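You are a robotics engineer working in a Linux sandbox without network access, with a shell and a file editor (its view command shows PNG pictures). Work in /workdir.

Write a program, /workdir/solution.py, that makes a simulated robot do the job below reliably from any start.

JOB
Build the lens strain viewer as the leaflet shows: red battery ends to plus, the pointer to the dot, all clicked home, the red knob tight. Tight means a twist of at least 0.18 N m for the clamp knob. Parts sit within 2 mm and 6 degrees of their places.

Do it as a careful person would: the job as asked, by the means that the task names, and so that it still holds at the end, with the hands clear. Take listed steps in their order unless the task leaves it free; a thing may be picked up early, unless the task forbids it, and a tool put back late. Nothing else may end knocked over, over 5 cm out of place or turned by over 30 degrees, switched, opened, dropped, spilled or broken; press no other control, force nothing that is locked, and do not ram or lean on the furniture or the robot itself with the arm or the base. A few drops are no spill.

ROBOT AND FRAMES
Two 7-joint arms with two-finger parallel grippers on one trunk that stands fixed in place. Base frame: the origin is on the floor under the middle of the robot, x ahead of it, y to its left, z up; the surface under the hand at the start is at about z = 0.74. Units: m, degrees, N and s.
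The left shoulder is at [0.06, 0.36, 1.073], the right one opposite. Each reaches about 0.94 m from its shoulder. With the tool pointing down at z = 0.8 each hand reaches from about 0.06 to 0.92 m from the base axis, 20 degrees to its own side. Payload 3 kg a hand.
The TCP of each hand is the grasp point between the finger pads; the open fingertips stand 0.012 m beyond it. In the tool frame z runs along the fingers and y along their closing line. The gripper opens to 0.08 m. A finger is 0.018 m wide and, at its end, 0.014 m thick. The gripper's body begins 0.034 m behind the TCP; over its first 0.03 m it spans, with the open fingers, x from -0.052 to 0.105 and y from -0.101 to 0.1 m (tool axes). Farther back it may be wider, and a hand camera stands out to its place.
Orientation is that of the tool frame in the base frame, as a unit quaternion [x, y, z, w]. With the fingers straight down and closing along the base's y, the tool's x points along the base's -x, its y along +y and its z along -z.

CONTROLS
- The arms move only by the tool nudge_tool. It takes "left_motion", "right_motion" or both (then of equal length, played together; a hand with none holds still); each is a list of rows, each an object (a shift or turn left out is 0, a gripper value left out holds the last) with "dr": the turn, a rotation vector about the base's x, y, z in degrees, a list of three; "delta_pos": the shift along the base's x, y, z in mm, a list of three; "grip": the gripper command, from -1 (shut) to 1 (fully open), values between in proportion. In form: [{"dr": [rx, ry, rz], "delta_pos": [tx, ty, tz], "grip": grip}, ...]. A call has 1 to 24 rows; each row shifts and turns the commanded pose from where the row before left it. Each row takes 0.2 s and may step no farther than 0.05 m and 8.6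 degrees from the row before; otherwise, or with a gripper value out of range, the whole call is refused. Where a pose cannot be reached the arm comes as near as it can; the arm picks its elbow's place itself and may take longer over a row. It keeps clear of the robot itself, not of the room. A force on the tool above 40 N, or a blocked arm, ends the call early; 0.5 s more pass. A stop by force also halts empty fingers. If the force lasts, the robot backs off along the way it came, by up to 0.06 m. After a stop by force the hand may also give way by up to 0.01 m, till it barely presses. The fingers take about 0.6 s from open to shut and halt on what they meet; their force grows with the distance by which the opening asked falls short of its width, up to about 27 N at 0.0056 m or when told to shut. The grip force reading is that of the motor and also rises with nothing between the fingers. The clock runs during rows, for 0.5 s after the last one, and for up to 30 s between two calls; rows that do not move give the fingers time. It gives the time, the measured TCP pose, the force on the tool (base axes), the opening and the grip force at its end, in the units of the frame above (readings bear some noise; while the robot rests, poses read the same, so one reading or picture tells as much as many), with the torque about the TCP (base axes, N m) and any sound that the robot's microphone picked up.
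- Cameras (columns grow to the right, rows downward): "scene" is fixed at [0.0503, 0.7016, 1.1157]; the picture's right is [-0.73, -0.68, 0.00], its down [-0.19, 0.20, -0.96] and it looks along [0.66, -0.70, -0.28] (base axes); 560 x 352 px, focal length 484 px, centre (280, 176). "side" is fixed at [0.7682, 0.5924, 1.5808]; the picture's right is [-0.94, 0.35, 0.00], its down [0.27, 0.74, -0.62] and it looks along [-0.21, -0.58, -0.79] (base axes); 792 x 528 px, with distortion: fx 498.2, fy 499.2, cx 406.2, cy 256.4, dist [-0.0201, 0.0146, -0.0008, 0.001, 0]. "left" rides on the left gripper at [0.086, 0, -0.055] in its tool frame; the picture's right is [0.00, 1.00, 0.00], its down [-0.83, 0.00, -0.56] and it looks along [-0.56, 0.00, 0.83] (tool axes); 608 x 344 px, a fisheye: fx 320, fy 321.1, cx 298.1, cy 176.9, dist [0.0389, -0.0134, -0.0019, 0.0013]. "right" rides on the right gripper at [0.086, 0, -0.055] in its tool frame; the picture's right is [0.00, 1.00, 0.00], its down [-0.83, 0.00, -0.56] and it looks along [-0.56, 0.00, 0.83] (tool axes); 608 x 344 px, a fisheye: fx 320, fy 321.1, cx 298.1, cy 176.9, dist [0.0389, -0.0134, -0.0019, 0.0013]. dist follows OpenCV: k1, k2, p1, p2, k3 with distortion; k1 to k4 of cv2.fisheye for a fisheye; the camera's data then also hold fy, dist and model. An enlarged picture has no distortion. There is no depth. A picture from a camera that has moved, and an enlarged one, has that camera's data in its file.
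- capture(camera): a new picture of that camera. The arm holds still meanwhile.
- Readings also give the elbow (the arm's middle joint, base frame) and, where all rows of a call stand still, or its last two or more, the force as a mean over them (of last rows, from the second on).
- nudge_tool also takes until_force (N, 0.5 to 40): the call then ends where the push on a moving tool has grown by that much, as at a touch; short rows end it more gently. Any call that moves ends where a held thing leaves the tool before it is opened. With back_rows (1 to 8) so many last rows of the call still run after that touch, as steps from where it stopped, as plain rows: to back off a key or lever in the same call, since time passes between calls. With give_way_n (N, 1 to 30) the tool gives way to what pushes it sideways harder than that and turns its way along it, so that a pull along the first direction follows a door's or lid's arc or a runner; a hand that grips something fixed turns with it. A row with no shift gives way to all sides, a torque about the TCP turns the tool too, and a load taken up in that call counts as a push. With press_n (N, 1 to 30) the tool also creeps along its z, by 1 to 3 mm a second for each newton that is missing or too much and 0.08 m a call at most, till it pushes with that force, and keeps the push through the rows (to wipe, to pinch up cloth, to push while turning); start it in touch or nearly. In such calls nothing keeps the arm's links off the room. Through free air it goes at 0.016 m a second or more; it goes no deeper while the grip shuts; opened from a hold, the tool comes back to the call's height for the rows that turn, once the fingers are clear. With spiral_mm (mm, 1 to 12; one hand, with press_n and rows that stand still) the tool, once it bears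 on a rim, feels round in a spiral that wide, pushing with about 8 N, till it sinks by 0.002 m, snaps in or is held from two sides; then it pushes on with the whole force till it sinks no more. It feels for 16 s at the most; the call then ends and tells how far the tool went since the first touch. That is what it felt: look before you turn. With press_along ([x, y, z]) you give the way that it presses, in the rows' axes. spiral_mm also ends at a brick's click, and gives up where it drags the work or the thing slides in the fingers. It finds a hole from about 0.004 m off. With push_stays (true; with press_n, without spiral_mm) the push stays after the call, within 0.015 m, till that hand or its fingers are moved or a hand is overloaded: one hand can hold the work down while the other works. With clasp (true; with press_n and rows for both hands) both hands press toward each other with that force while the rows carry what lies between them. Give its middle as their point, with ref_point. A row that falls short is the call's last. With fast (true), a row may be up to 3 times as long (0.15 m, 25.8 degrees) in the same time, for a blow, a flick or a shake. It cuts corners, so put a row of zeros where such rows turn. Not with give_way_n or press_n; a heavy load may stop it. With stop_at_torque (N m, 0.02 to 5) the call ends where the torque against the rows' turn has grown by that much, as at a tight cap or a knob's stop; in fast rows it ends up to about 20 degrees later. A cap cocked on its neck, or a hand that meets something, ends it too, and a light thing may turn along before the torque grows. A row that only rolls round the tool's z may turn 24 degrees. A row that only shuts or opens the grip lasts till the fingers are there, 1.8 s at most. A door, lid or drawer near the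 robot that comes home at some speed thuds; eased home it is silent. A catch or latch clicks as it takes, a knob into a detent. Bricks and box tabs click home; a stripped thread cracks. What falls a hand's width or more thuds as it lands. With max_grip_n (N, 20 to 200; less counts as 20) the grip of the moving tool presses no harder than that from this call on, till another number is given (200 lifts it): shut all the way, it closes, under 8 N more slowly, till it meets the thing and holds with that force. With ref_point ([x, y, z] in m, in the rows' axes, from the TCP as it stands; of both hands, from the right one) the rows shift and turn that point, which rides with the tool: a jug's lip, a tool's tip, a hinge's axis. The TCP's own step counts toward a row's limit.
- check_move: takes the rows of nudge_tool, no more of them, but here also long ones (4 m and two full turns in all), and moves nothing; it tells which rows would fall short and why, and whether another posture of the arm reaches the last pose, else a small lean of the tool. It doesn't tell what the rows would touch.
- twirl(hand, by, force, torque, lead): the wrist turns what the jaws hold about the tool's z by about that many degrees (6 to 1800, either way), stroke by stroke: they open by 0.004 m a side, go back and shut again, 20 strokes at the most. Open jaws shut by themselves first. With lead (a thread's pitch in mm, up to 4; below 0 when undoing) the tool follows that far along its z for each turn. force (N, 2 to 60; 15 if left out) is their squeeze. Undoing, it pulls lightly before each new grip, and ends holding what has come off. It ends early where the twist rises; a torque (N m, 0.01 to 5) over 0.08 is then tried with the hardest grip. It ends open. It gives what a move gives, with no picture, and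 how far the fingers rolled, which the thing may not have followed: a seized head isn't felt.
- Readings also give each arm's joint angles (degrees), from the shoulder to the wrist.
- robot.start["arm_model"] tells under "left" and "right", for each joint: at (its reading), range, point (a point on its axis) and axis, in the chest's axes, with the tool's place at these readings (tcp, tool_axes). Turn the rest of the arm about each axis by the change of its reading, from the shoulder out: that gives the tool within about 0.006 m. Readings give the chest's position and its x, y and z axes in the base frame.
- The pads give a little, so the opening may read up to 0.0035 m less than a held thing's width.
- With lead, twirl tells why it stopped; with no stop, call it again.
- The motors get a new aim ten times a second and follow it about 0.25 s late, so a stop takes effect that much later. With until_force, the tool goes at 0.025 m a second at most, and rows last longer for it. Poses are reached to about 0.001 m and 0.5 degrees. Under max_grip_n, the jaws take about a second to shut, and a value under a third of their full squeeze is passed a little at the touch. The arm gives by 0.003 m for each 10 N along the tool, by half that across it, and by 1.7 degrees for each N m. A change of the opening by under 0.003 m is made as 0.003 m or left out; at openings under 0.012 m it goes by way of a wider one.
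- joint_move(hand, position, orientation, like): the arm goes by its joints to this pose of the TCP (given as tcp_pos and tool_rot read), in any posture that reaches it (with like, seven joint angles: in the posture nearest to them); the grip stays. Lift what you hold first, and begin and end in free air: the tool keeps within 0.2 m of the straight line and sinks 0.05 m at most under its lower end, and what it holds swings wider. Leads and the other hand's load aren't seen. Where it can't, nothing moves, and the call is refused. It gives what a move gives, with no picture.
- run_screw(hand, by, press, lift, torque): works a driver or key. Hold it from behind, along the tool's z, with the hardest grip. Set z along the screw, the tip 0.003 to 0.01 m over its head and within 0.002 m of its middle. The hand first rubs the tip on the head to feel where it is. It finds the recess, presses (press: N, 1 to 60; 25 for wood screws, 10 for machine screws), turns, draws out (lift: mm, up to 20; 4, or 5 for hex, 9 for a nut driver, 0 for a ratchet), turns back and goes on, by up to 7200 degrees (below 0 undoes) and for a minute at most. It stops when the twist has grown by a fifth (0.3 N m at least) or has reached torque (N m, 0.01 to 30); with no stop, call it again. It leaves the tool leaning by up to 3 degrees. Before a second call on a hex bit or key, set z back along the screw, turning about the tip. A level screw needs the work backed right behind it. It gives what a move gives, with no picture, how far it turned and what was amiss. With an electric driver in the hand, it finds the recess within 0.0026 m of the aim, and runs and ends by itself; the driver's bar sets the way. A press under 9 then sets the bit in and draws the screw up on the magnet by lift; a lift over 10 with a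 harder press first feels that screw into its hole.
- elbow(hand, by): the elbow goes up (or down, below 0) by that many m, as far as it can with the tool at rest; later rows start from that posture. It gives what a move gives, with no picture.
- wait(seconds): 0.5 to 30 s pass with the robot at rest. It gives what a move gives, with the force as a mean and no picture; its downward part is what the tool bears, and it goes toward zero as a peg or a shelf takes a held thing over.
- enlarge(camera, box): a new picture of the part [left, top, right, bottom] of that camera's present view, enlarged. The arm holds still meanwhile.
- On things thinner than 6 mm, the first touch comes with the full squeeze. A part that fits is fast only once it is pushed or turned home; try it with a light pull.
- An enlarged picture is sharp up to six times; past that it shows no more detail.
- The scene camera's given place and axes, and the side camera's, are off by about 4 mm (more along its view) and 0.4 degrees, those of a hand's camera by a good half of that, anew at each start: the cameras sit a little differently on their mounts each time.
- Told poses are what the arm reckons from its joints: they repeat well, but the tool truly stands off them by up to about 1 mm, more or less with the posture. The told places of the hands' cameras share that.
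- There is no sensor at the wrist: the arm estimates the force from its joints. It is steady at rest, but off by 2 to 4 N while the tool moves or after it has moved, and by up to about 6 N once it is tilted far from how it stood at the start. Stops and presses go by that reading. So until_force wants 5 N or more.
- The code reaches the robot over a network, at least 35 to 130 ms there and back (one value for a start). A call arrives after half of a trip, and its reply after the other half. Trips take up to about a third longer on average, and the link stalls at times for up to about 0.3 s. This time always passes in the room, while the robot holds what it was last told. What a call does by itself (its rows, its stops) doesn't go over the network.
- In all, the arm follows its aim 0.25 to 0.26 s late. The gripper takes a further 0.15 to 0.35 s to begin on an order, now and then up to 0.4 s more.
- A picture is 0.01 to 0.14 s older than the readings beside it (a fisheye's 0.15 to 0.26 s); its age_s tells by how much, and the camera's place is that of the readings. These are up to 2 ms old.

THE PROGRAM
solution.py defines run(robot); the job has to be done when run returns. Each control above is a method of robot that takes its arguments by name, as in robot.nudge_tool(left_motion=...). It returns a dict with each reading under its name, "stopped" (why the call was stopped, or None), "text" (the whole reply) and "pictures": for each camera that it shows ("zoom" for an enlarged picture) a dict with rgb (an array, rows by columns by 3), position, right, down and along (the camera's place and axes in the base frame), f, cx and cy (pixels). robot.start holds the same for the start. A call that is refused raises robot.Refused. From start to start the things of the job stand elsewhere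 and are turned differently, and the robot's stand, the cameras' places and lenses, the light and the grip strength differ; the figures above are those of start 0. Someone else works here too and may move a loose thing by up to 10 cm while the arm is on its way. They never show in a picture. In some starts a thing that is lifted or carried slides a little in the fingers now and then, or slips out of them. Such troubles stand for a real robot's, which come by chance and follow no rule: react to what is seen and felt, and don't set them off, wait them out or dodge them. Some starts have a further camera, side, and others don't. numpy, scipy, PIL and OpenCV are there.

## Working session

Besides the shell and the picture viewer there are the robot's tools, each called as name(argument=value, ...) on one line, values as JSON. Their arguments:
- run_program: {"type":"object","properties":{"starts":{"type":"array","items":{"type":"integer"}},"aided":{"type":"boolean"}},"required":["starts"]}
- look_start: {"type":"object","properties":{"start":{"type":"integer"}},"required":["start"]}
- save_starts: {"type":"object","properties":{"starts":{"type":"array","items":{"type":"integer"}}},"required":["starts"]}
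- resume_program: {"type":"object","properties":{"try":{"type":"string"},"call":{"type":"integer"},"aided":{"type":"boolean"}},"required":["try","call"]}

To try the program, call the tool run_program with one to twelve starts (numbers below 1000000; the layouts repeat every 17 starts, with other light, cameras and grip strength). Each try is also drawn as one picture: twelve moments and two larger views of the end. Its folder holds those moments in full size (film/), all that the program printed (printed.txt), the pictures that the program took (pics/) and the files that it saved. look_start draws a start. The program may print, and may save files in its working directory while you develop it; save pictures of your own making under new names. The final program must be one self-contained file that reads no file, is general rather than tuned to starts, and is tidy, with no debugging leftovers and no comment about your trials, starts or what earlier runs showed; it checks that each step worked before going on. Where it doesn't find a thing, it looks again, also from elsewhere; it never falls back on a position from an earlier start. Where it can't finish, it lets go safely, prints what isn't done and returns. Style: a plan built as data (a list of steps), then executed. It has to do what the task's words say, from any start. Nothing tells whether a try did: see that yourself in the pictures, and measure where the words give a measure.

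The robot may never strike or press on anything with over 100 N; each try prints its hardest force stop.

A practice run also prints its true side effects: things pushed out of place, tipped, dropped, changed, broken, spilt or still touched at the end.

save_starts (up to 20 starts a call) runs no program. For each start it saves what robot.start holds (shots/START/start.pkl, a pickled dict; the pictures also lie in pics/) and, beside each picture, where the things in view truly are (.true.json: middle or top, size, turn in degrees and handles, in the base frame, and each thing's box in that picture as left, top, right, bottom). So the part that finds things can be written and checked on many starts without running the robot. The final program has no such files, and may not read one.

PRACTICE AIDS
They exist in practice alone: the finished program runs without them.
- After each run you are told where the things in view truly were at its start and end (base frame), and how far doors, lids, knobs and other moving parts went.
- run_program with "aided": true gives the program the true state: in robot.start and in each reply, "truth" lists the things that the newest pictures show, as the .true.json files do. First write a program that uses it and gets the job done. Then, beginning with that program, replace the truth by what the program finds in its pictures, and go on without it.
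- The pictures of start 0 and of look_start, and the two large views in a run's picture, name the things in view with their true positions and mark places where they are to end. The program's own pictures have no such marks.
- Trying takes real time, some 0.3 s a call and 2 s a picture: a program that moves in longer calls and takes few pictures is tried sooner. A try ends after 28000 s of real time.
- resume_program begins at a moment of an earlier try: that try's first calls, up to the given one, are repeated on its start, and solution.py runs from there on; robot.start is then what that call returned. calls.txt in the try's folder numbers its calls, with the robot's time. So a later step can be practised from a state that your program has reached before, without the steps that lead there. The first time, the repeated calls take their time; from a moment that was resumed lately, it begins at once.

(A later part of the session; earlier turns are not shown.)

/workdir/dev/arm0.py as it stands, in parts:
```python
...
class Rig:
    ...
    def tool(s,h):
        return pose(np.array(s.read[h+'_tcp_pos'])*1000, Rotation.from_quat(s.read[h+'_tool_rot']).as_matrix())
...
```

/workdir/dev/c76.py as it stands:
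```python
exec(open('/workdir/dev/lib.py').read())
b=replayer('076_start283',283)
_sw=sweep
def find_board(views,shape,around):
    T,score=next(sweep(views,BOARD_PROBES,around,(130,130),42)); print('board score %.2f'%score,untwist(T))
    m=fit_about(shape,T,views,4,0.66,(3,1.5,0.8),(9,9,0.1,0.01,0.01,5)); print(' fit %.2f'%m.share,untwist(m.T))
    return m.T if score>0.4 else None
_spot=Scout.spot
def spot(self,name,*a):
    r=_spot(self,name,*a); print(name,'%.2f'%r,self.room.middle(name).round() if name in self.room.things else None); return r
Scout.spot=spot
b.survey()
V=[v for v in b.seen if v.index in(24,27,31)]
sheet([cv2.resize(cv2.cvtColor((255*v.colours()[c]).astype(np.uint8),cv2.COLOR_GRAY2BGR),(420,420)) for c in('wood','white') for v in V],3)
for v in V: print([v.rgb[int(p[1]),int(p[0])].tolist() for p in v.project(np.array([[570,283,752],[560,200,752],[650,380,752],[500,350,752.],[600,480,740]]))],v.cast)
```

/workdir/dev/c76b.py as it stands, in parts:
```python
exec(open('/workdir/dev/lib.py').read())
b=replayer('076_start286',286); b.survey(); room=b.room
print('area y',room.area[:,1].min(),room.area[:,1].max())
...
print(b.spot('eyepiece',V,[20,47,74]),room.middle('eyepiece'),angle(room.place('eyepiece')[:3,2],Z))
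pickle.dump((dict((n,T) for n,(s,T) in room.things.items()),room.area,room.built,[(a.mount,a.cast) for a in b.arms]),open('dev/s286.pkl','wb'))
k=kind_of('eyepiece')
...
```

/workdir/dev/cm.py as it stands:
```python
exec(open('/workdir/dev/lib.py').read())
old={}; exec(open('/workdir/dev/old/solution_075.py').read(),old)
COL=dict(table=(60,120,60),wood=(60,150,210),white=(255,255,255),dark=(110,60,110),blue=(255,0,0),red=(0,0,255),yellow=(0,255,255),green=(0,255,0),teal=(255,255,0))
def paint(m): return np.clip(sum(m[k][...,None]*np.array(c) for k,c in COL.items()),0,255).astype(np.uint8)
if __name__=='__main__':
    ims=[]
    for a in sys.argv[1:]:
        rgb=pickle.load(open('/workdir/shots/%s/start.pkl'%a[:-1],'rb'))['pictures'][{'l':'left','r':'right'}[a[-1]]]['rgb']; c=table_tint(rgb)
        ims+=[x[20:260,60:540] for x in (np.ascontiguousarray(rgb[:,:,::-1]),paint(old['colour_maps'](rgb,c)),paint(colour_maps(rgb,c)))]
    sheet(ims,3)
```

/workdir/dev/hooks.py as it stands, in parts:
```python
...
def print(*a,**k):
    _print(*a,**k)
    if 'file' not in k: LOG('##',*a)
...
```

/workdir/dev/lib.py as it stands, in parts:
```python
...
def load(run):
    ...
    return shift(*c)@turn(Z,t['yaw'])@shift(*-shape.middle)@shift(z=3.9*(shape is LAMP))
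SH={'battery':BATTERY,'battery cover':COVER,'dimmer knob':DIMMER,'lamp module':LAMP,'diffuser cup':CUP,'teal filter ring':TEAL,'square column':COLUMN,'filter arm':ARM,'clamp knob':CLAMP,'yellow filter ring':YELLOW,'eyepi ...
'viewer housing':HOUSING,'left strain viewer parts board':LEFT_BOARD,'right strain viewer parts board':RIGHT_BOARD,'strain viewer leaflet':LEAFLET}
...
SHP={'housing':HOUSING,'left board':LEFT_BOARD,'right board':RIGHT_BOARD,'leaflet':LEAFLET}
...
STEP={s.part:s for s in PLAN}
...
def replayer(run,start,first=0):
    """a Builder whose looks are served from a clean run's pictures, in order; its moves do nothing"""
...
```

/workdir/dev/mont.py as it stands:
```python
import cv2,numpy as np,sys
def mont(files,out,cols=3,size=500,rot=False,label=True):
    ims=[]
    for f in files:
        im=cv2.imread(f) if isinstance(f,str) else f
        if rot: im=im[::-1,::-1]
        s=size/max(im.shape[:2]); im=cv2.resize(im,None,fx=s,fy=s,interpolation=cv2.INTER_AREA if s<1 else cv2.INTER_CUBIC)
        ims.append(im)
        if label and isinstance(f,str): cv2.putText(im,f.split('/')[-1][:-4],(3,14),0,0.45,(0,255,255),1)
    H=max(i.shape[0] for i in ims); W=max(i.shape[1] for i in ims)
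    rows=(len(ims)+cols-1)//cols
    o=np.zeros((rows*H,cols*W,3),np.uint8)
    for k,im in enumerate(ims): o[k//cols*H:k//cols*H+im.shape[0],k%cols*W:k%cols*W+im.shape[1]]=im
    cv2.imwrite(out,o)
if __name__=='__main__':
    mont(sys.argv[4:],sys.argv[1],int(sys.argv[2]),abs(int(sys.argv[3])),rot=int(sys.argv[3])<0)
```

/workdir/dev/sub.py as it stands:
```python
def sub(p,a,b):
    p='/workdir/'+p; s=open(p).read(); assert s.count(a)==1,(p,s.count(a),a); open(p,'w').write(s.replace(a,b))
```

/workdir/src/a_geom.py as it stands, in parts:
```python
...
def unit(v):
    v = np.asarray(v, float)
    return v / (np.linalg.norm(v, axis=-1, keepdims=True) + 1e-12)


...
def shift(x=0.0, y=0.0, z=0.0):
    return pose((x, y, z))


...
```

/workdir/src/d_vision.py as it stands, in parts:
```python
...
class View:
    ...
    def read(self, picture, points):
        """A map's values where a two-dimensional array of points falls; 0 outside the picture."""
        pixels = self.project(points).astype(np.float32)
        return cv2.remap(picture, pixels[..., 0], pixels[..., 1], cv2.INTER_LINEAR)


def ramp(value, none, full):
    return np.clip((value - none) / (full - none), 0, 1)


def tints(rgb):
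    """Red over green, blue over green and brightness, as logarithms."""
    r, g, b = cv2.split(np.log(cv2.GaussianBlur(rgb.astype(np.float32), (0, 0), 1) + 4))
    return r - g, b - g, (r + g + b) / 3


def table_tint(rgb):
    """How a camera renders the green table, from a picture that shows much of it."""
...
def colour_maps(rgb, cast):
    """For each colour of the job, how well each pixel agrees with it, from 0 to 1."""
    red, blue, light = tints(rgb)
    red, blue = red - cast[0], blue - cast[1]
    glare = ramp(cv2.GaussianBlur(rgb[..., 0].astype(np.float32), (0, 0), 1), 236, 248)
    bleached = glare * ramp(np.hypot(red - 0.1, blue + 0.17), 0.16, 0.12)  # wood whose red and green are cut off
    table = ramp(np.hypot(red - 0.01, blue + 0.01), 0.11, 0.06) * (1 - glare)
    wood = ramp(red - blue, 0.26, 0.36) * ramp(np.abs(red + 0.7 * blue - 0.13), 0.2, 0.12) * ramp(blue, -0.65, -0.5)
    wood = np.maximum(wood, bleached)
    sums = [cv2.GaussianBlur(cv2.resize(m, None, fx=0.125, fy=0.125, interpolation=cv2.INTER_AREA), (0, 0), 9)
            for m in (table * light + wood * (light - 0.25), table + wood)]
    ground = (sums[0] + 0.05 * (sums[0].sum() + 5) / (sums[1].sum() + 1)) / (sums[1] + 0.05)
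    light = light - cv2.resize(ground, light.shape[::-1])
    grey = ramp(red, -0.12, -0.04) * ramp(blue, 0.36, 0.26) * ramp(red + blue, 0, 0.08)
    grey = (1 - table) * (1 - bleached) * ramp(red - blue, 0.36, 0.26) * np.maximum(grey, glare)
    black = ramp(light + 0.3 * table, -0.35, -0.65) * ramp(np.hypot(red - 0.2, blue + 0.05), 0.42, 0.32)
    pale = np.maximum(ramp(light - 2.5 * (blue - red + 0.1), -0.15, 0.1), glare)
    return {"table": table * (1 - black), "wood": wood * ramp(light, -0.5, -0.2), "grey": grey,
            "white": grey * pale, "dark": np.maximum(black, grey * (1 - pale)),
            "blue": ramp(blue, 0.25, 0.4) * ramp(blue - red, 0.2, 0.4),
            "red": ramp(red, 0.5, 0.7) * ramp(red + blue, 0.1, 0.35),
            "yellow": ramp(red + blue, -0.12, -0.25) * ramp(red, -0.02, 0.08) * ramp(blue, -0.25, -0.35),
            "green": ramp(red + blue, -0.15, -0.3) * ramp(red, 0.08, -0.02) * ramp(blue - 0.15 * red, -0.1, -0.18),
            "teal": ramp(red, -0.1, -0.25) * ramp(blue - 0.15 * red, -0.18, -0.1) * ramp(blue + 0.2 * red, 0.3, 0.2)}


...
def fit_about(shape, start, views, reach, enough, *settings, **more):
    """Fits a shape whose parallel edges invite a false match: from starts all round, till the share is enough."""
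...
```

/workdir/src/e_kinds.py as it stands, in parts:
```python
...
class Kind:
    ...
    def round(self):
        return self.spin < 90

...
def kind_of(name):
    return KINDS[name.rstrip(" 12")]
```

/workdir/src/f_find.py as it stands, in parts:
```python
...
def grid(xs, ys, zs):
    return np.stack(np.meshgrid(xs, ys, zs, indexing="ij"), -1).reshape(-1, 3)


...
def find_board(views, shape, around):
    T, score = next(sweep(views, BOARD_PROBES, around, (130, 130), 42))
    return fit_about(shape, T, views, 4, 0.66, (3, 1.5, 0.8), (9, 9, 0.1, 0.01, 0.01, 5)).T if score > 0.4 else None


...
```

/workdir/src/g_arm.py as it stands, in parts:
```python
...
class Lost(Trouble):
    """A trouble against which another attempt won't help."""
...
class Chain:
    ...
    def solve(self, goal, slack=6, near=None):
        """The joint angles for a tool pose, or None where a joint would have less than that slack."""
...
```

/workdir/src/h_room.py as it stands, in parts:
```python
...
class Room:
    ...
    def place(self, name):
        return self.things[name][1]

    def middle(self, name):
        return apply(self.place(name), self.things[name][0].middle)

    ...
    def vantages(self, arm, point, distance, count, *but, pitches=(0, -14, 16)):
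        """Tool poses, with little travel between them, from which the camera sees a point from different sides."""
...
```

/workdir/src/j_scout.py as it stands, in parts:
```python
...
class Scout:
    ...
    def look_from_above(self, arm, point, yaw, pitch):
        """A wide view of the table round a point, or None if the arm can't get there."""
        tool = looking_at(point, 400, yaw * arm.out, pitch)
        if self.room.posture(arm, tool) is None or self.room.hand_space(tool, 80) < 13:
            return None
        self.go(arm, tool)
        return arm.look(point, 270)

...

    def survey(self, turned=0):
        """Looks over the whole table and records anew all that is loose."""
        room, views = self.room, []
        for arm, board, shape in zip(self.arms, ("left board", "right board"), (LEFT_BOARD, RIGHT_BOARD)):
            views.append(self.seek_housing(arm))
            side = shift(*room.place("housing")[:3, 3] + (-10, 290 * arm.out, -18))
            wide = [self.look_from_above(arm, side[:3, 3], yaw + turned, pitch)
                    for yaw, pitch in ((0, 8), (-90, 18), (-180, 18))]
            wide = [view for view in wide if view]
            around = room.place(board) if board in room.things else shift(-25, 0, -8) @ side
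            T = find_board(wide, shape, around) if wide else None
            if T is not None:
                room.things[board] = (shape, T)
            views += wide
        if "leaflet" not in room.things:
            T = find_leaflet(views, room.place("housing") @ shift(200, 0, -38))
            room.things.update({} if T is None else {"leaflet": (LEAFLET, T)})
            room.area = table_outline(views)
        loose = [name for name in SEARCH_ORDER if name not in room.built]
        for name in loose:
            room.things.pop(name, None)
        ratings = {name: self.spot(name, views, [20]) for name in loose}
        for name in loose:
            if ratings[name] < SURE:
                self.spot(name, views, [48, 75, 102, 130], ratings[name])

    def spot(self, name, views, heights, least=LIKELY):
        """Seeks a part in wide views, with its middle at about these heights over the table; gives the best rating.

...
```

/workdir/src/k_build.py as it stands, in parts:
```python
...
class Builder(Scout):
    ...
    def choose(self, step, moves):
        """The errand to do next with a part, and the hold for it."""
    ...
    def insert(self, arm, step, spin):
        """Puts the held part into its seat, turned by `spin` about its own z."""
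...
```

View /workdir/pics/a.png

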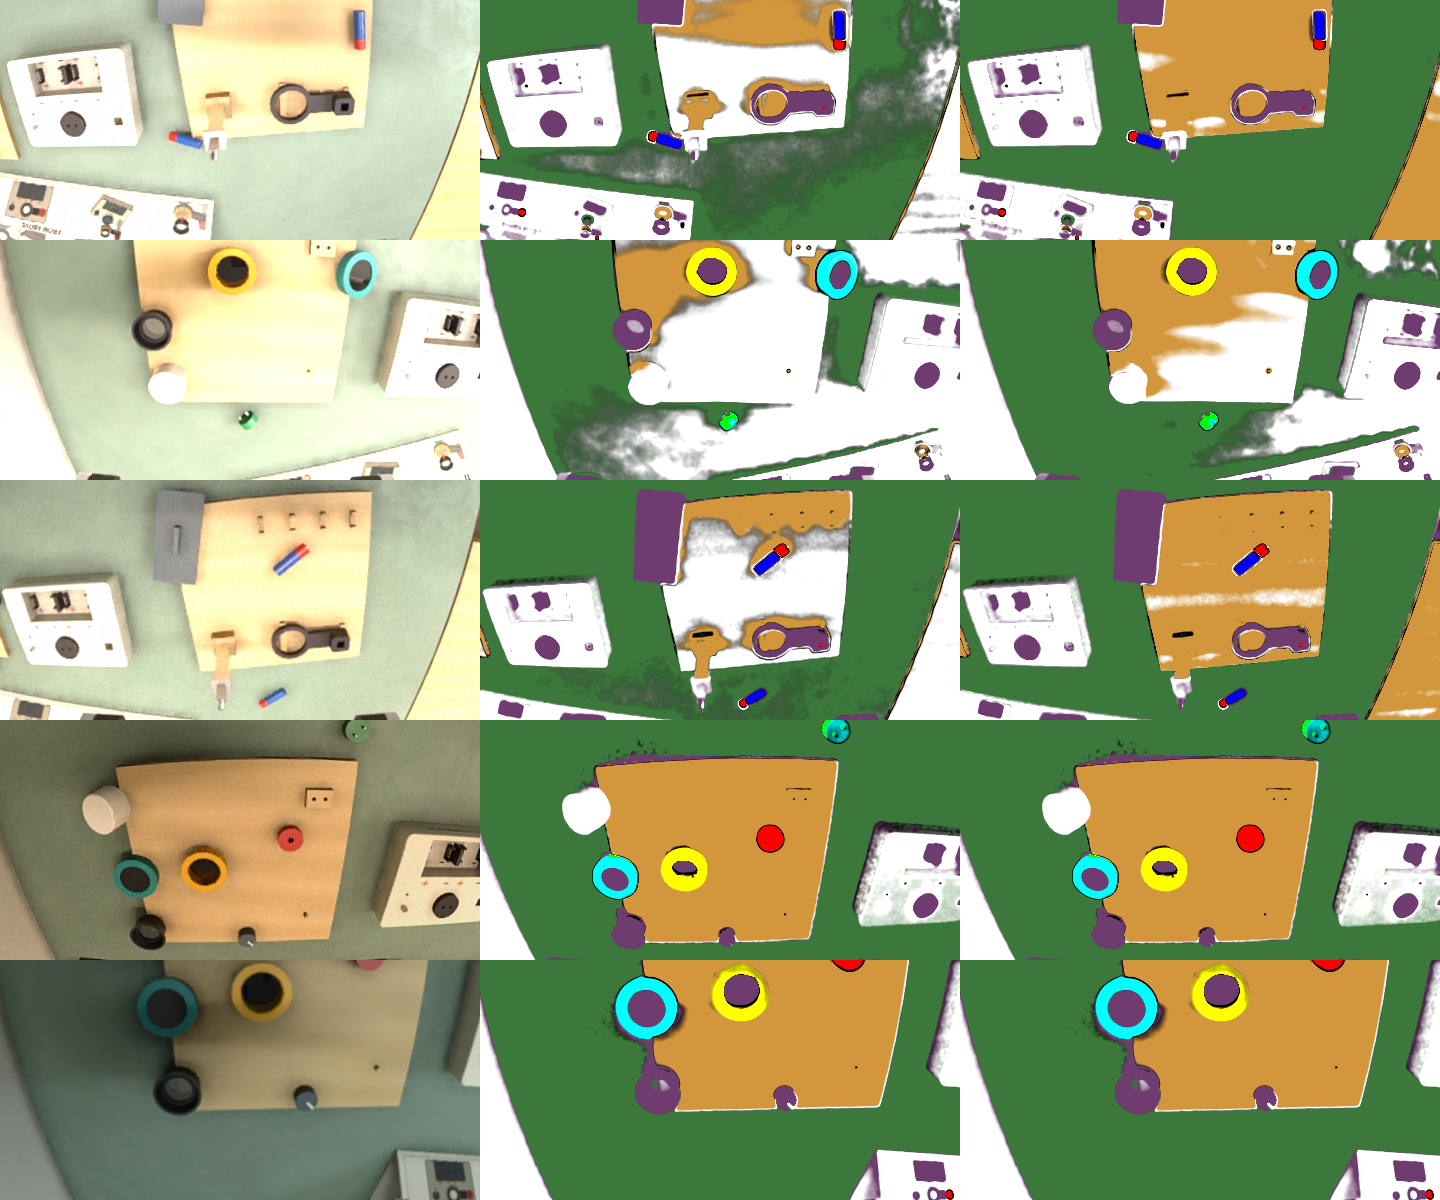

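```bash
cd /workdir; cat > dev/wh.py <<'EOF'
exec(open('/workdir/dev/lib.py').read())
import json
W=[];C=[];B=[]
for s in [283,286,273]+list(range(1000,1080)):
    st=pickle.load(open('/workdir/shots/%d/start.pkl'%s,'rb'))
    for side in('left','right'):
        p=st['pictures'][side]; rgb=p['rgb']; c=table_tint(rgb); r,b,l=tints(rgb)
        j=json.load(open('/workdir/shots/%d/pics/000_%s.true.json'%(s,side))); j=j if isinstance(j,list) else j['things']
        def px(P):
            q=(P/1000-p['position'])@np.c_[p['right'],p['down'],p['along']]; th=np.arctan2(np.hypot(q[:,0],q[:,1]),q[:,2]); bt=th*(1+sum(k*th**(2*i+2) for i,k in enumerate(p['dist'])))
            u=(np.array([p['cx'],p['cy']])+p['f']*bt[:,None]*unit(q[:,:2])).astype(int); u=u[(u>0).all(1)&(u<[608,270]).all(1)]; return u[:,1],u[:,0]
        for t in j:
            m=np.array(t['centre'])*1000
            if t['name']=='viewer housing': i=px(np.r_[m[:2],778]+grid((20,35,50),(-42,-36,36,42),[0])); L=W
            elif t['name']=='diffuser cup' and t.get('tilt',0)<5: i=px(m+grid((-8,0,8),(-8,0,8),[14])); L=C
            elif 'board' in t['name']: i=px(np.r_[m[:2],752]+grid(range(-90,91,15),range(-90,91,15),[0])); L=B
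            else: continue
            if len(i[0])<5: continue
            if L is B:
                k=(rgb[i][:,1]>248)&(rgb[i][:,2]<250)
                if k.sum()>15: B.append((s,side,np.percentile(b[i][k]-c[1],[50,90]).round(2),np.percentile(rgb[i][k,2],[50,90]),c[1].round(2)))
            else: L.append((np.median(r[i]-c[0]),np.median(b[i]-c[1]),np.median(rgb[i][:,0]),np.median(rgb[i][:,1])))
for n,L in(('housing',W),('cup',C)):
    L=np.array(L)
    for nm,k in(('unclipped',L[:,2]<236),('R',(L[:,2]>=236)&(L[:,3]<250)),('RG',L[:,3]>=250)): print(n,nm,k.sum(),'red',np.percentile(L[k,0],[0,10,50,100]),'blue',np.percentile(L[k,1],[0,10,50,100]))
for x in B: print(*x)
EOF
python dev/wh.py
```

```text
housing unclipped 32 red [0.07 0.09 0.16 0.17] blue [0.02 0.02 0.04 0.17]
housing R 54 red [0.07 0.08 0.13 0.17] blue [0.02 0.03 0.04 0.19]
housing RG 79 red [-0.01  0.04  0.08  0.15] blue [0.03 0.05 0.12 0.2 ]
cup unclipped 21 red [0.08 0.14 0.14 0.16] blue [0.04 0.05 0.06 0.16]
cup R 17 red [0.06 0.07 0.11 0.15] blue [0.05 0.06 0.07 0.2 ]
cup RG 20 red [0.02 0.04 0.07 0.12] blue [0.06 0.07 0.13 0.2 ]
283 left [-0.15 -0.04] [192.  213.2] -0.13
283 left [-0.11 -0.07] [199.  206.4] -0.13
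273 left [-0.1  -0.04] [190. 203.] -0.19
273 left [-0.15 -0.13] [178.5 186.1] -0.19
273 right [-0.07 -0.01] [203. 217.] -0.14
1001 left [-0.07 -0.03] [201. 210.] -0.16
1001 left [-0.12 -0.09] [192.  198.6] -0.16
1001 right [-0.05 -0.  ] [206.  215.9] -0.15
1001 right [-0.07 -0.02] [203. 214.] -0.15
1002 left [-0.14 -0.08] [181. 192.] -0.2
1002 left [-0.13 -0.11] [181.  186.4] -0.2
1009 left [-0.15 -0.14] [183. 188.] -0.16
1009 left [-0.1  -0.03] [194.5 208. ] -0.16
1009 right [-0.07 -0.06] [198. 202.] -0.17
1037 left [-0.11 -0.1 ] [186.  189.8] -0.19
1037 left [-0.15 -0.12] [180. 185.] -0.19
1058 right [-0.08 -0.06] [203.  205.8] -0.15
1069 left [-0.14 -0.13] [181.5 185.6] -0.18
1070 right [0.01 0.07] [220.5 233.5] -0.16
1070 right [-0.03  0.06] [209.5 229. ] -0.16
1073 left [-0.11 -0.08] [198.  203.8] -0.14
1073 right [0.01 0.07] [219.5 234. ] -0.16
1073 right [-0.12 -0.07] [191. 202.] -0.16
```

```bash
cd /workdir; python - <<'EOF'
import sys; sys.path.insert(0,'dev')
from sub import sub
f='src/d_vision.py'
sub(f,'''    glare = ramp(cv2.GaussianBlur(rgb[..., 0].astype(np.float32), (0, 0), 1), 236, 248)
    bleached = glare * ramp(np.hypot(red - 0.1, blue + 0.17), 0.16, 0.12)  # wood whose red and green are cut off
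    table = ramp(np.hypot(red - 0.01, blue + 0.01), 0.11, 0.06) * (1 - glare)
''','''    r, g, b = channels(rgb)
    glare = ramp(r, 236, 248)
    table = ramp(np.hypot(red - 0.01, blue + 0.01), 0.11, 0.06) * (1 - glare)
    # Where red and green are cut off, wood differs from white by its blue, which stays near the table's.
    whitest = min(242, 1.35 * np.average(b, weights=table + 1e-6))
    bleached = glare * np.maximum(ramp(np.hypot(red - 0.1, blue + 0.16), 0.16, 0.12),
                                  ramp(g, 244, 250) * ramp(b, whitest, whitest - 8) * ramp(blue, -0.32, -0.28))
''')
sub(f,'''def tints(rgb):
    """Red over green, blue over green and brightness, as logarithms."""
    r, g, b = cv2.split(np.log(cv2.GaussianBlur(rgb.astype(np.float32), (0, 0), 1) + 4))
''','''def channels(rgb):
    return cv2.split(cv2.GaussianBlur(rgb.astype(np.float32), (0, 0), 1))


def tints(rgb):
    """Red over green, blue over green and brightness, as logarithms."""
    r, g, b = (np.log(channel + 4) for channel in channels(rgb))
''')
sub('src/f_find.py','''    return fit_about(shape, T, views, 4, 0.66, (3, 1.5, 0.8), (9, 9, 0.1, 0.01, 0.01, 5)).T if score > 0.4 else None
''','''    match = fit_about(shape, T, views, 4, 0.66, (3, 1.5, 0.8), (9, 9, 0.1, 0.01, 0.01, 5))
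    return match.T if score + match.share > 0.75 else None
''')
f='src/j_scout.py'
sub(f,'''    def survey(self, turned=0):
''','''    def seek_board(self, arm, name, shape, turned):
        """Finds the parts board on an arm's side, from further directions if need be; gives the wide views."""
        room, views = self.room, []
        side = shift(*room.place("housing")[:3, 3] + (-10, 290 * arm.out, -18))
        around = room.place(name) if name in room.things else shift(-25, 0, -8) @ side
        for further in (0, 45):
            views += filter(None, [self.look_from_above(arm, side[:3, 3], yaw + turned + further, pitch)
                                   for yaw, pitch in ((0, 8), (-90, 18), (-180, 18))])
            T = find_board(views, shape, around) if views else None
            if T is not None:
                room.things[name] = (shape, T)
                break
        return views

    def survey(self, turned=0):
''')
s=open(f).read(); a=s.index('''            side = shift(*room.place("housing")[:3, 3] + (-10, 290 * arm.out, -18))
            wide'''); b=s.index('''        if "leaflet" not in room.things:''')
open(f,'w').write(s[:a]+'''            views += self.seek_board(arm, board, shape, turned)
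'''+s[b:])
sub(f,'''                self.spot(name, views, [48, 75, 102, 130], ratings[name])
''','''                self.spot(name, views, [48, 75, 102, 130], ratings[name])
        if "column" not in room.things:
            raise Lost("neither the tall column nor its board is in sight, so the hands can't go low safely")
''')
EOF
python dev/c76.py | head -8; python dev/cm.py 1070r 1073r 1001r 1002l
cat > dev/w286.py <<'EOF'
exec(open('/workdir/dev/lib.py').read())
import time
b=replayer('076_start286',286); room=b.room; th,room.area,room.built,M=pickle.load(open('dev/s286.pkl','rb'))
room.things={n:(SHP.get(n) or kind_of(n).shape,T) for n,T in th.items()}; arm=b.arms[1]; k=kind_of('eyepiece'); p=room.middle('eyepiece'); b.heading_known=True
if __name__=='__main__':
  for d in(185,230,280):
    print(d,[(pt,len(room.vantages(arm,p,d,20,'eyepiece',pitches=(pt,)))) for pt in(-36,-28,-14,0,16,28,40,52,64)])
  b.survey=lambda:None; t=time.time()
  e,h=b.choose(STEP['eyepiece'],0); tool=room.place('eyepiece')@h.grip; print(type(e).__name__,e.arm.side,h.price,h.opening,tool[:3],time.time()-t,arm.chain.solve(tool))
EOF
python dev/w286.py
```

```text
board score 0.79 [568.79 285.5  752.01   0.     0.     4.5 ]
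 fit 0.64 [569.56 282.01 751.97  -0.     0.     5.72]
board score 0.87 [ 616.5  -264.87  752.01    0.      0.     -3.  ]
 fit 0.76 [ 612.8  -269.97  751.99   -0.      0.     -2.36]
column 1.45 [647. 209. 821.]
filter arm 1.60 [640. 331. 770.]
cover 1.79 [480. 171. 760.]
battery 1 1.51 [703. 158. 754.]
185 [(-36, 0), (-28, 0), (-14, 0), (0, 0), (16, 0), (28, 0), (40, 4), (52, 4), (64, 5)]
230 [(-36, 0), (-28, 0), (-14, 3), (0, 0), (16, 0), (28, 0), (40, 4), (52, 4), (64, 5)]
280 [(-36, 0), (-28, 0), (-14, 4), (0, 4), (16, 0), (28, 0), (40, 4), (52, 6), (64, 5)]
Moving right 35.90963769385203 66 [[  -0.15   -0.97   -0.21  532.11]
 [  -0.57    0.26   -0.78 -610.74]
 [   0.81   -0.     -0.59  769.14]] 2.1726291179656982 [-11.46  36.85  -3.6  120.57 -72.73  55.25 -27.7 ]
```

View /workdir/pics/a.png

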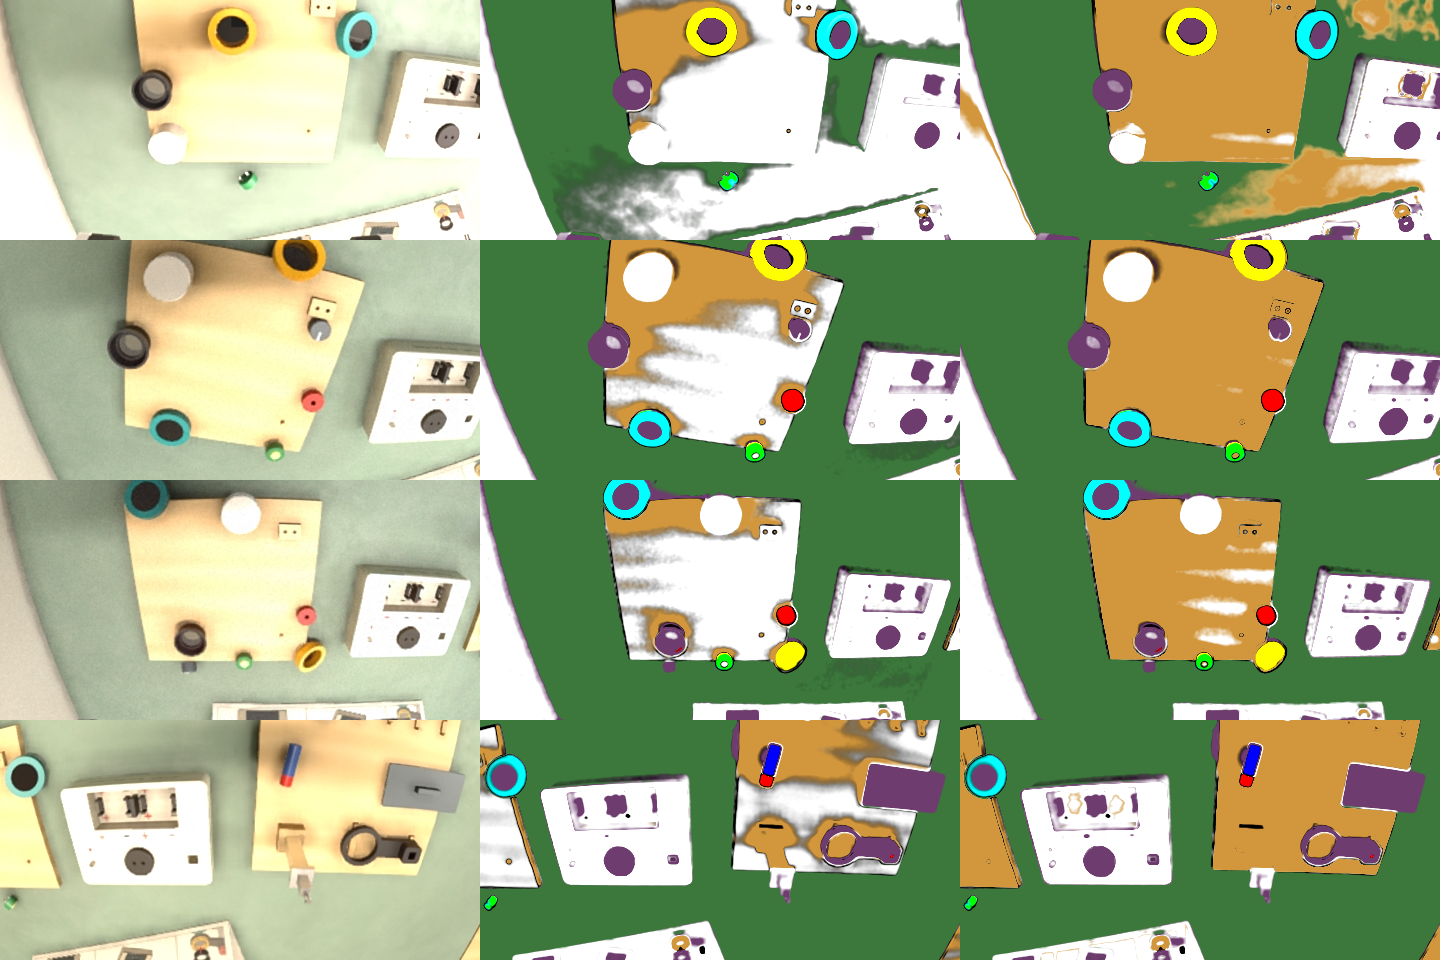

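```bash
cd /workdir && ls && wc -l src/*.py && cat src/h_room.py
```

```text
dev
pics
runs
shots
solution.py
src
start0
   260 src/a_geom.py
    77 src/b_models.py
    32 src/c_hand.py
   221 src/d_vision.py
    71 src/e_kinds.py
   316 src/f_find.py
   255 src/g_arm.py
   115 src/h_room.py
   250 src/i_grip.py
   236 src/j_scout.py
   399 src/k_build.py
    46 src/l_plan.py
  2278 total


# ---------------------------------------------------------------- the room and the ways through it

class Room:
    """What is known to stand on the table, as (shape, pose) by name, the table's outline and the parts built in.

    `lain` holds the poses in which the part in work has lain so far, and `tried` the tool poses that gripped it.
    """

    def __init__(self):
        self.things, self.area, self.built = {}, None, []
        self.lain, self.tried = [], []

    def bodies(self, *but):
        return [body for name, body in self.things.items() if name not in but]

    def place(self, name):
        return self.things[name][1]

    def middle(self, name):
        return apply(self.place(name), self.things[name][0].middle)

    def riders(self):
        """The built parts as bodies in the housing's frame."""
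        return [(self.things[name][0], inverse(self.place("housing")) @ self.place(name)) for name in self.built]

    def put_housing(self, T):
        self.things.update({name: (shape, T @ at) for name, (shape, at) in zip(self.built, self.riders())})
        self.things["housing"] = (HOUSING, T)

    def correct(self, name, T):
        if name == "housing":
            self.put_housing(T)
        else:
            self.things[name] = (self.things[name][0], T)

    def space(self, points, *but, limit=22):
        """How far each point is from anything. A wall is to the table's right, and another table to its left."""
        space = np.minimum(clearance(points, self.bodies(*but), limit), points[:, 2] - TABLE_HEIGHT)
        if self.area is None:
            return space
        left = np.maximum(self.area[:, 1].max() - points[:, 1], points[:, 2] - TABLE_HEIGHT - 200)
        return np.minimum(space, np.minimum(points[:, 1] - self.area[:, 1].min(), left))

    def hand_space(self, tool, gap, *but):
        """The least space round the fingers, or round the palm, which is to keep 3 mm farther off."""
        space = self.space(apply(tool, finger_points(gap)), *but).min()
        return space if space < 0 else min(space, self.space(apply(tool, PALM.points), *but).min() - 3)

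    def open_above(self, tool, gap, *but):
        """Whether the hand can sink from high up to just over a pose."""
        return all(self.hand_space(shift(z=up) @ tool, gap, *but) > 1 for up in (20, 38, 58, 80, 105, 135))

    def load_space(self, arm, tool):
        return self.space(apply(tool @ arm.load.T, arm.load.shape.points)).min() if arm.load else np.inf

    def arm_space(self, arm, joints):
        centres, radii = arm.chain.links(joints)
        return (self.space(centres, limit=90) - radii).min()

    def posture(self, arm, tool):
        """The joint angles with which the arm reaches the pose and keeps clear, or None."""
        joints = arm.chain.solve(tool)
        return joints if joints is not None and self.arm_space(arm, joints) > 5 else None

    def route(self, arm, goal):
        """The lowest clear way to the goal: the pose to rise to, the pose to sink from, and the postures for them.

        Both poses are above any loose part, so that one which is not on record is not struck. If need be, they also
        lie inward, away from a wall.
        """
        def space(tool):
            return min(self.hand_space(tool, arm.gap), self.load_space(arm, tool))

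        points = np.r_[finger_points(arm.gap), PALM.points]
        if arm.load:
            points = np.r_[points, apply(arm.load.T, arm.load.shape.points)]
        ups = [max(0, TABLE_HEIGHT + 52 - apply(T, points)[:, 2].min()) for T in (arm.aim, goal)]
        least = min(0, self.arm_space(arm, arm.joints) - 4)
        for inward, rise in product((0, 40), (0, 15, 30, 50, 75, 105, 140, 180, 230, 290)):
            height = min(arm.aim[2, 3], goal[2, 3]) + rise
            first, last = (shift(0, -inward * np.sign(T[1, 3]), max(up, height - T[2, 3])) @ T
                           for up, T in zip(ups, (arm.aim, goal)))
            ends = arm.chain.solve(first, -3, arm.joints), arm.chain.solve(last, 2)
            if ends[0] is None or ends[1] is None:
                continue
            count = int(max(np.abs(ends[1] - ends[0]).max() / 8, apart(first, last)[0] / 20)) + 2
            legs = [(last, goal), (first, arm.aim)] if inward else [(last, goal)]
            if all(space(arm.chain.forward(joints)[0]) > 12 and self.arm_space(arm, joints) > least
                   for joints in np.linspace(*ends, count)) \
                    and all(space(blend(high, low, share)) > min(0.5, space(low) - 0.5)
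                            for high, low in legs for share in (0.25, 0.5, 0.75, 0.9)):
                return first, last, ends
        raise Trouble(f"the {arm.side} arm has no clear way")

    def vantages(self, arm, point, distance, count, *but, pitches=(0, -14, 16)):
        """Tool poses, with little travel between them, from which the camera sees a point from different sides."""
        around = point + grid((-8, 8), (-8, 8), [4])
        options = []
        for pitch in pitches:
            for yaw in range(0, 360, 20):
                tool = looking_at(point, distance, yaw, pitch)
                eye = apply(tool, LENS[:3, 3])
                joints = self.posture(arm, tool) if self.hand_space(tool, 80) > 13 else None
                if joints is not None and arm.chain.slack(joints) > 10:
                    shown = in_sight(around, eye, self.bodies(*but)).mean()
                    options.append((tool, joints, eye - point, 100 * shown - (pitch - pitches[0]) ** 2 / 45))
        chosen, joints = [], arm.joints
        while options and len(chosen) < count:
            scores = [worth - np.abs(other - joints).max() / 8 + min([55] + [angle(way, c[2]) for c in chosen])
                      for _, other, way, worth in options]
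            chosen.append(options.pop(int(np.argmax(scores))))
            joints = chosen[-1][1]
        return [option[0] for option in chosen]
```

```bash
cd /workdir && cat src/j_scout.py
```

```text
# ---------------------------------------------------------------- looking round

# Big parts come first, so that a small one of the same colour is not taken for a piece of them.
SEARCH_ORDER = ("column", "filter arm", "cover", "battery 1", "battery 2", "eyepiece", "teal ring", "yellow ring",
                "diffuser cup", "clamp knob", "lamp", "dimmer knob")
# Where the lamp can stand upright with its pins in two holes, which then set its heading.
LAMP_HOLDERS = {"right board": shift(-85, 85, 8), "housing": shift(31, 0, 12.9)}
LAMP_LEAN = 32  # its tilt when it rests on its rim and on both pins, which then lie level with each other


class Scout:
    """Moves the arms, one at a time, and keeps the record of the room up to date with their cameras."""

    def __init__(self, robot):
        self.link, self.room = Link(robot), Room()
        self.arms = [Arm(self.link, side) for side in ("left", "right")]
        self.parked, self.calibrated = set(), set()
        self.last_seen, self.heading_known = {}, False

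    def seat(self, step):
        return self.room.place(step.on) @ step.seat

    def travel(self, arm, goal):
        first, last, ends = self.room.route(arm, goal)
        if apart(first, arm.aim)[0] > 0.5:
            arm.move([first], 25)
        stages = int(np.abs(ends[1] - ends[0])[:6].max() / 60) + 1
        for joints in np.linspace(*ends, stages + 1)[1:-1]:
            arm.swing(joints, arm.chain.forward(joints)[0])
        arm.swing(ends[1], last)
        if apart(last, goal)[0] > 0.5:
            arm.move([goal], 5, until_force=12)
        arm.rest(1)

    def park(self, *but):
        for arm in self.arms:
            if arm not in but and arm not in self.parked:
                self.travel(arm, upright((450, 380 * arm.out, 1200)))
                self.parked.add(arm)

    def go(self, arm, goal):
        self.park(arm)
        self.parked.discard(arm)
        self.travel(arm, goal)

    def arms_for(self, point):
        """The arms, first the one on whose side of the housing the point lies."""
        return self.arms if point[1] > self.room.place("housing")[1, 3] else self.arms[::-1]

    def look_round(self, arm, point, distance, radius, count, *but, **options):
        """Gives views of a point from different sides, one after the other."""
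        for tool in self.room.vantages(arm, point, distance, count, *but, **options):
            self.go(arm, tool)
            yield arm.look(point, radius)

    def look_from_above(self, arm, point, yaw, pitch):
        """A wide view of the table round a point, or None if the arm can't get there."""
        tool = looking_at(point, 400, yaw * arm.out, pitch)
        if self.room.posture(arm, tool) is None or self.room.hand_space(tool, 80) < 13:
            return None
        self.go(arm, tool)
        return arm.look(point, 270)

    def fit_housing(self, views, hiding=()):
        """Moves the housing's record onto views that show it about where it was; tells whether they do.

        The second try leaves out the battery bay, which a fallen part may hide.
        """
        T = self.room.place("housing")
        for fallen, least in (([], 0.55), ([(OVER_BAY, T)], 0.6)):
            match = fit_about(HOUSING, T, views, 5, 0.8, (5, 3, 1.5, 0.8, 0.4), (5, 5, 0.05, 0.01, 0.01, 3),
                              others=[*self.room.bodies("housing"), *hiding, *fallen])
            if match.share > least:
                self.room.put_housing(match.T)
                return True
        return False

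    def calibrate(self, arm, views):
        """Works out how the camera sits on its mount, and the housing's pose, from views of the housing."""
        housing = self.room.place("housing")
        matches = [(view, fit_about(HOUSING, housing, [view], 6, 0.85, (8, 5, 3, 1.5, 0.8, 0.5))) for view in views]
        matches = [(view, match) for view, match in matches if match.share > 0.72]
        if len(matches) < 3:
            return False

        def placed(x):
            return housing @ shift(*x[6:9]) @ turn(Z, x[9])

        def misses(x):
            each = [untwist(inverse(placed(x)) @ view.T @ twist(x[:6]) @ inverse(view.T) @ match.T)
                    for view, match in matches]
            return np.r_[(each / np.array([0.3, 0.3, 0.3, 0.1, 0.1, 0.07])).ravel(),
                         x[:6] / [2, 2, 2.5, 0.25, 0.25, 0.25], x[8] / 0.5]

        x = least_squares(misses, np.zeros(10)).x
        arm.mount = twist(x[:6])
        self.calibrated.add(arm)
        self.room.put_housing(placed(x))
        return True

    def seek_housing(self, arm):
        """Finds the housing anew, from afar and then from close by; gives the wide view."""
        for x, yaw in ((600, -60), (540, -100), (660, -30), (600, -140)):
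            view = self.look_from_above(arm, np.array([x, 0, TABLE_HEIGHT + 20]), yaw, 5)
            T = view and find_housing([view], self.room.riders())
            if T is not None:
                self.room.put_housing(T)
            if view is None or "housing" not in self.room.things:
                continue
            point = self.room.place("housing")[:3, 3]
            if arm in self.calibrated:
                if self.fit_housing(list(self.look_round(arm, point, 230, 125, 2, "housing"))):
                    return view
            elif self.calibrate(arm, list(self.look_round(arm, point, 210, 125, 4, "housing"))):
                view.T = view.T @ arm.mount
                return view
        raise Trouble("the housing is not in sight")

    def seek_board(self, arm, name, shape, turned):
        """Finds the parts board on an arm's side, from further directions if need be; gives the wide views."""
        room, views = self.room, []
        side = shift(*room.place("housing")[:3, 3] + (-10, 290 * arm.out, -18))
        around = room.place(name) if name in room.things else shift(-25, 0, -8) @ side
        for further in (0, 45):
            views += filter(None, [self.look_from_above(arm, side[:3, 3], yaw + turned + further, pitch)
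                                   for yaw, pitch in ((0, 8), (-90, 18), (-180, 18))])
            T = find_board(views, shape, around) if views else None
            if T is not None:
                room.things[name] = (shape, T)
                break
        return views

    def survey(self, turned=0):
        """Looks over the whole table and records anew all that is loose."""
        room, views = self.room, []
        for arm, board, shape in zip(self.arms, ("left board", "right board"), (LEFT_BOARD, RIGHT_BOARD)):
            views.append(self.seek_housing(arm))
            views += self.seek_board(arm, board, shape, turned)
        if "leaflet" not in room.things:
            T = find_leaflet(views, room.place("housing") @ shift(200, 0, -38))
            room.things.update({} if T is None else {"leaflet": (LEAFLET, T)})
            room.area = table_outline(views)
        loose = [name for name in SEARCH_ORDER if name not in room.built]
        for name in loose:
            room.things.pop(name, None)
        ratings = {name: self.spot(name, views, [20]) for name in loose}
        for name in loose:
            if ratings[name] < SURE:
                self.spot(name, views, [48, 75, 102, 130], ratings[name])
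        if "column" not in room.things:
            raise Lost("neither the tall column nor its board is in sight, so the hands can't go low safely")

    def spot(self, name, views, heights, least=LIKELY):
        """Seeks a part in wide views, with its middle at about these heights over the table; gives the best rating.

        A find is recorded if it rates above `least`. The tall column counts as standing in its holder unless it is seen
        elsewhere, so that the arms keep off there.
        """
        room, kind, bodies = self.room, kind_of(name), self.room.bodies(name)
        if kind.shape is COLUMN and "left board" in room.things and name not in room.things:
            held = room.place("left board") @ shift(70, -80, 2.3)
            match = fit_about(COLUMN, held, views, 3, 0.6, (2, 1, 0.6), (2, 2, 1, 0.5, 0.5, 1), others=bodies)
            room.things[name] = (COLUMN, match.T)
            if match.share > 0.45:
                return SURE
        places = (site for height in heights for site in sites(views, kind, bodies, room.area, height))
        rating, match = seek(views, kind, bodies, places)
        if rating > least:
            room.things[name] = (kind.shape, match.T)
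        return max(rating, least)

    def look_about(self, name):
        """Seeks a part round and below the place where it was last seen."""
        if name not in self.last_seen:
            return
        point = np.r_[self.last_seen[name][:2], TABLE_HEIGHT + 20]
        for arm in self.arms_for(point):
            views = list(self.look_round(arm, point, 310, 170, 3, pitches=(14, 0, 26)))
            if views:
                self.spot(name, views, np.arange(20, max(90, self.last_seen[name][2] - TABLE_HEIGHT + 15), 27))
                return

    def inspect(self, name):
        """Fits a loose part from close by; gives the views, or None if it is not where the record has it."""
        room, kind = self.room, kind_of(name)
        point, views, bodies = room.middle(name), [], room.bodies(name)
        upright_lamp = kind.shape is LAMP and room.place(name)[2, 2] > 0.5
        self.last_seen[name] = point
        for arm in self.arms_for(point):
            for view in self.look_round(arm, point, 150 + 1.2 * kind.shape.reach, kind.shape.reach + 25, 4 - len(views),
                                        name, pitches=(-36, -28, -20, -5) if upright_lamp else (0, -14, 16)):
                views.append(view)
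                if len(views) < 2:
                    continue
                match = settle(views, kind, [room.place(name)], bodies)
                if match.share < 0.8:
                    rating, other = seek(views, kind, bodies, [room.middle(name)])
                    match = other if rating > LIKELY and other.surplus > match.surplus else match
                if match.share < 0.4:
                    del room.things[name]
                    return None
                T = self.key(views, kind, match.T, bodies)
                room.things[name] = (kind.shape, match.T if T is None else T)
                self.heading_known = T is not None
                enough = self.heading_known or match.T[2, 2] < 0.4 or len(views) == 4
                if enough and match.share > (0.75, 0.65, 0.5)[len(views) - 2]:
                    return views
        del room.things[name]
        return None

    def key(self, views, kind, T, bodies):
        """The pose of a loose part, turned as its pointer or its pins lie; None if that can't be told."""
        if kind.shape is LAMP:
            tilt = angle(T[:3, 2], Z)
            for holder in (self.room.place(name) @ at for name, at in LAMP_HOLDERS.items() if name in self.room.things):
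                if apart(holder, T)[0] < 4 and tilt < 6:
                    return frame(T[:3, 3], T[:3, 2], holder[:3, 0])
            if abs(tilt - LAMP_LEAN) < 4.5:
                return T @ turn(Z, heading(T[2, :2]))
        return keyed(views, kind, T, bodies)

    def locate(self, step):
        """Makes sure of a loose part's pose, with ever wider searches; gives close views of it.

        A part that has fallen into its own seat may not stand out by its colour, so that place gets a look of its own.
        """
        name, things = step.part, self.room.things
        for search in (lambda: None, lambda: self.look_about(name), self.survey,
                       lambda: things.update({name: (kind_of(name).shape, self.seat(step))}), lambda: self.survey(-40)):
            search()
            views = name in things and self.inspect(name)
            if views:
                return views
        raise Lost(f"the {name} is nowhere in sight")
```

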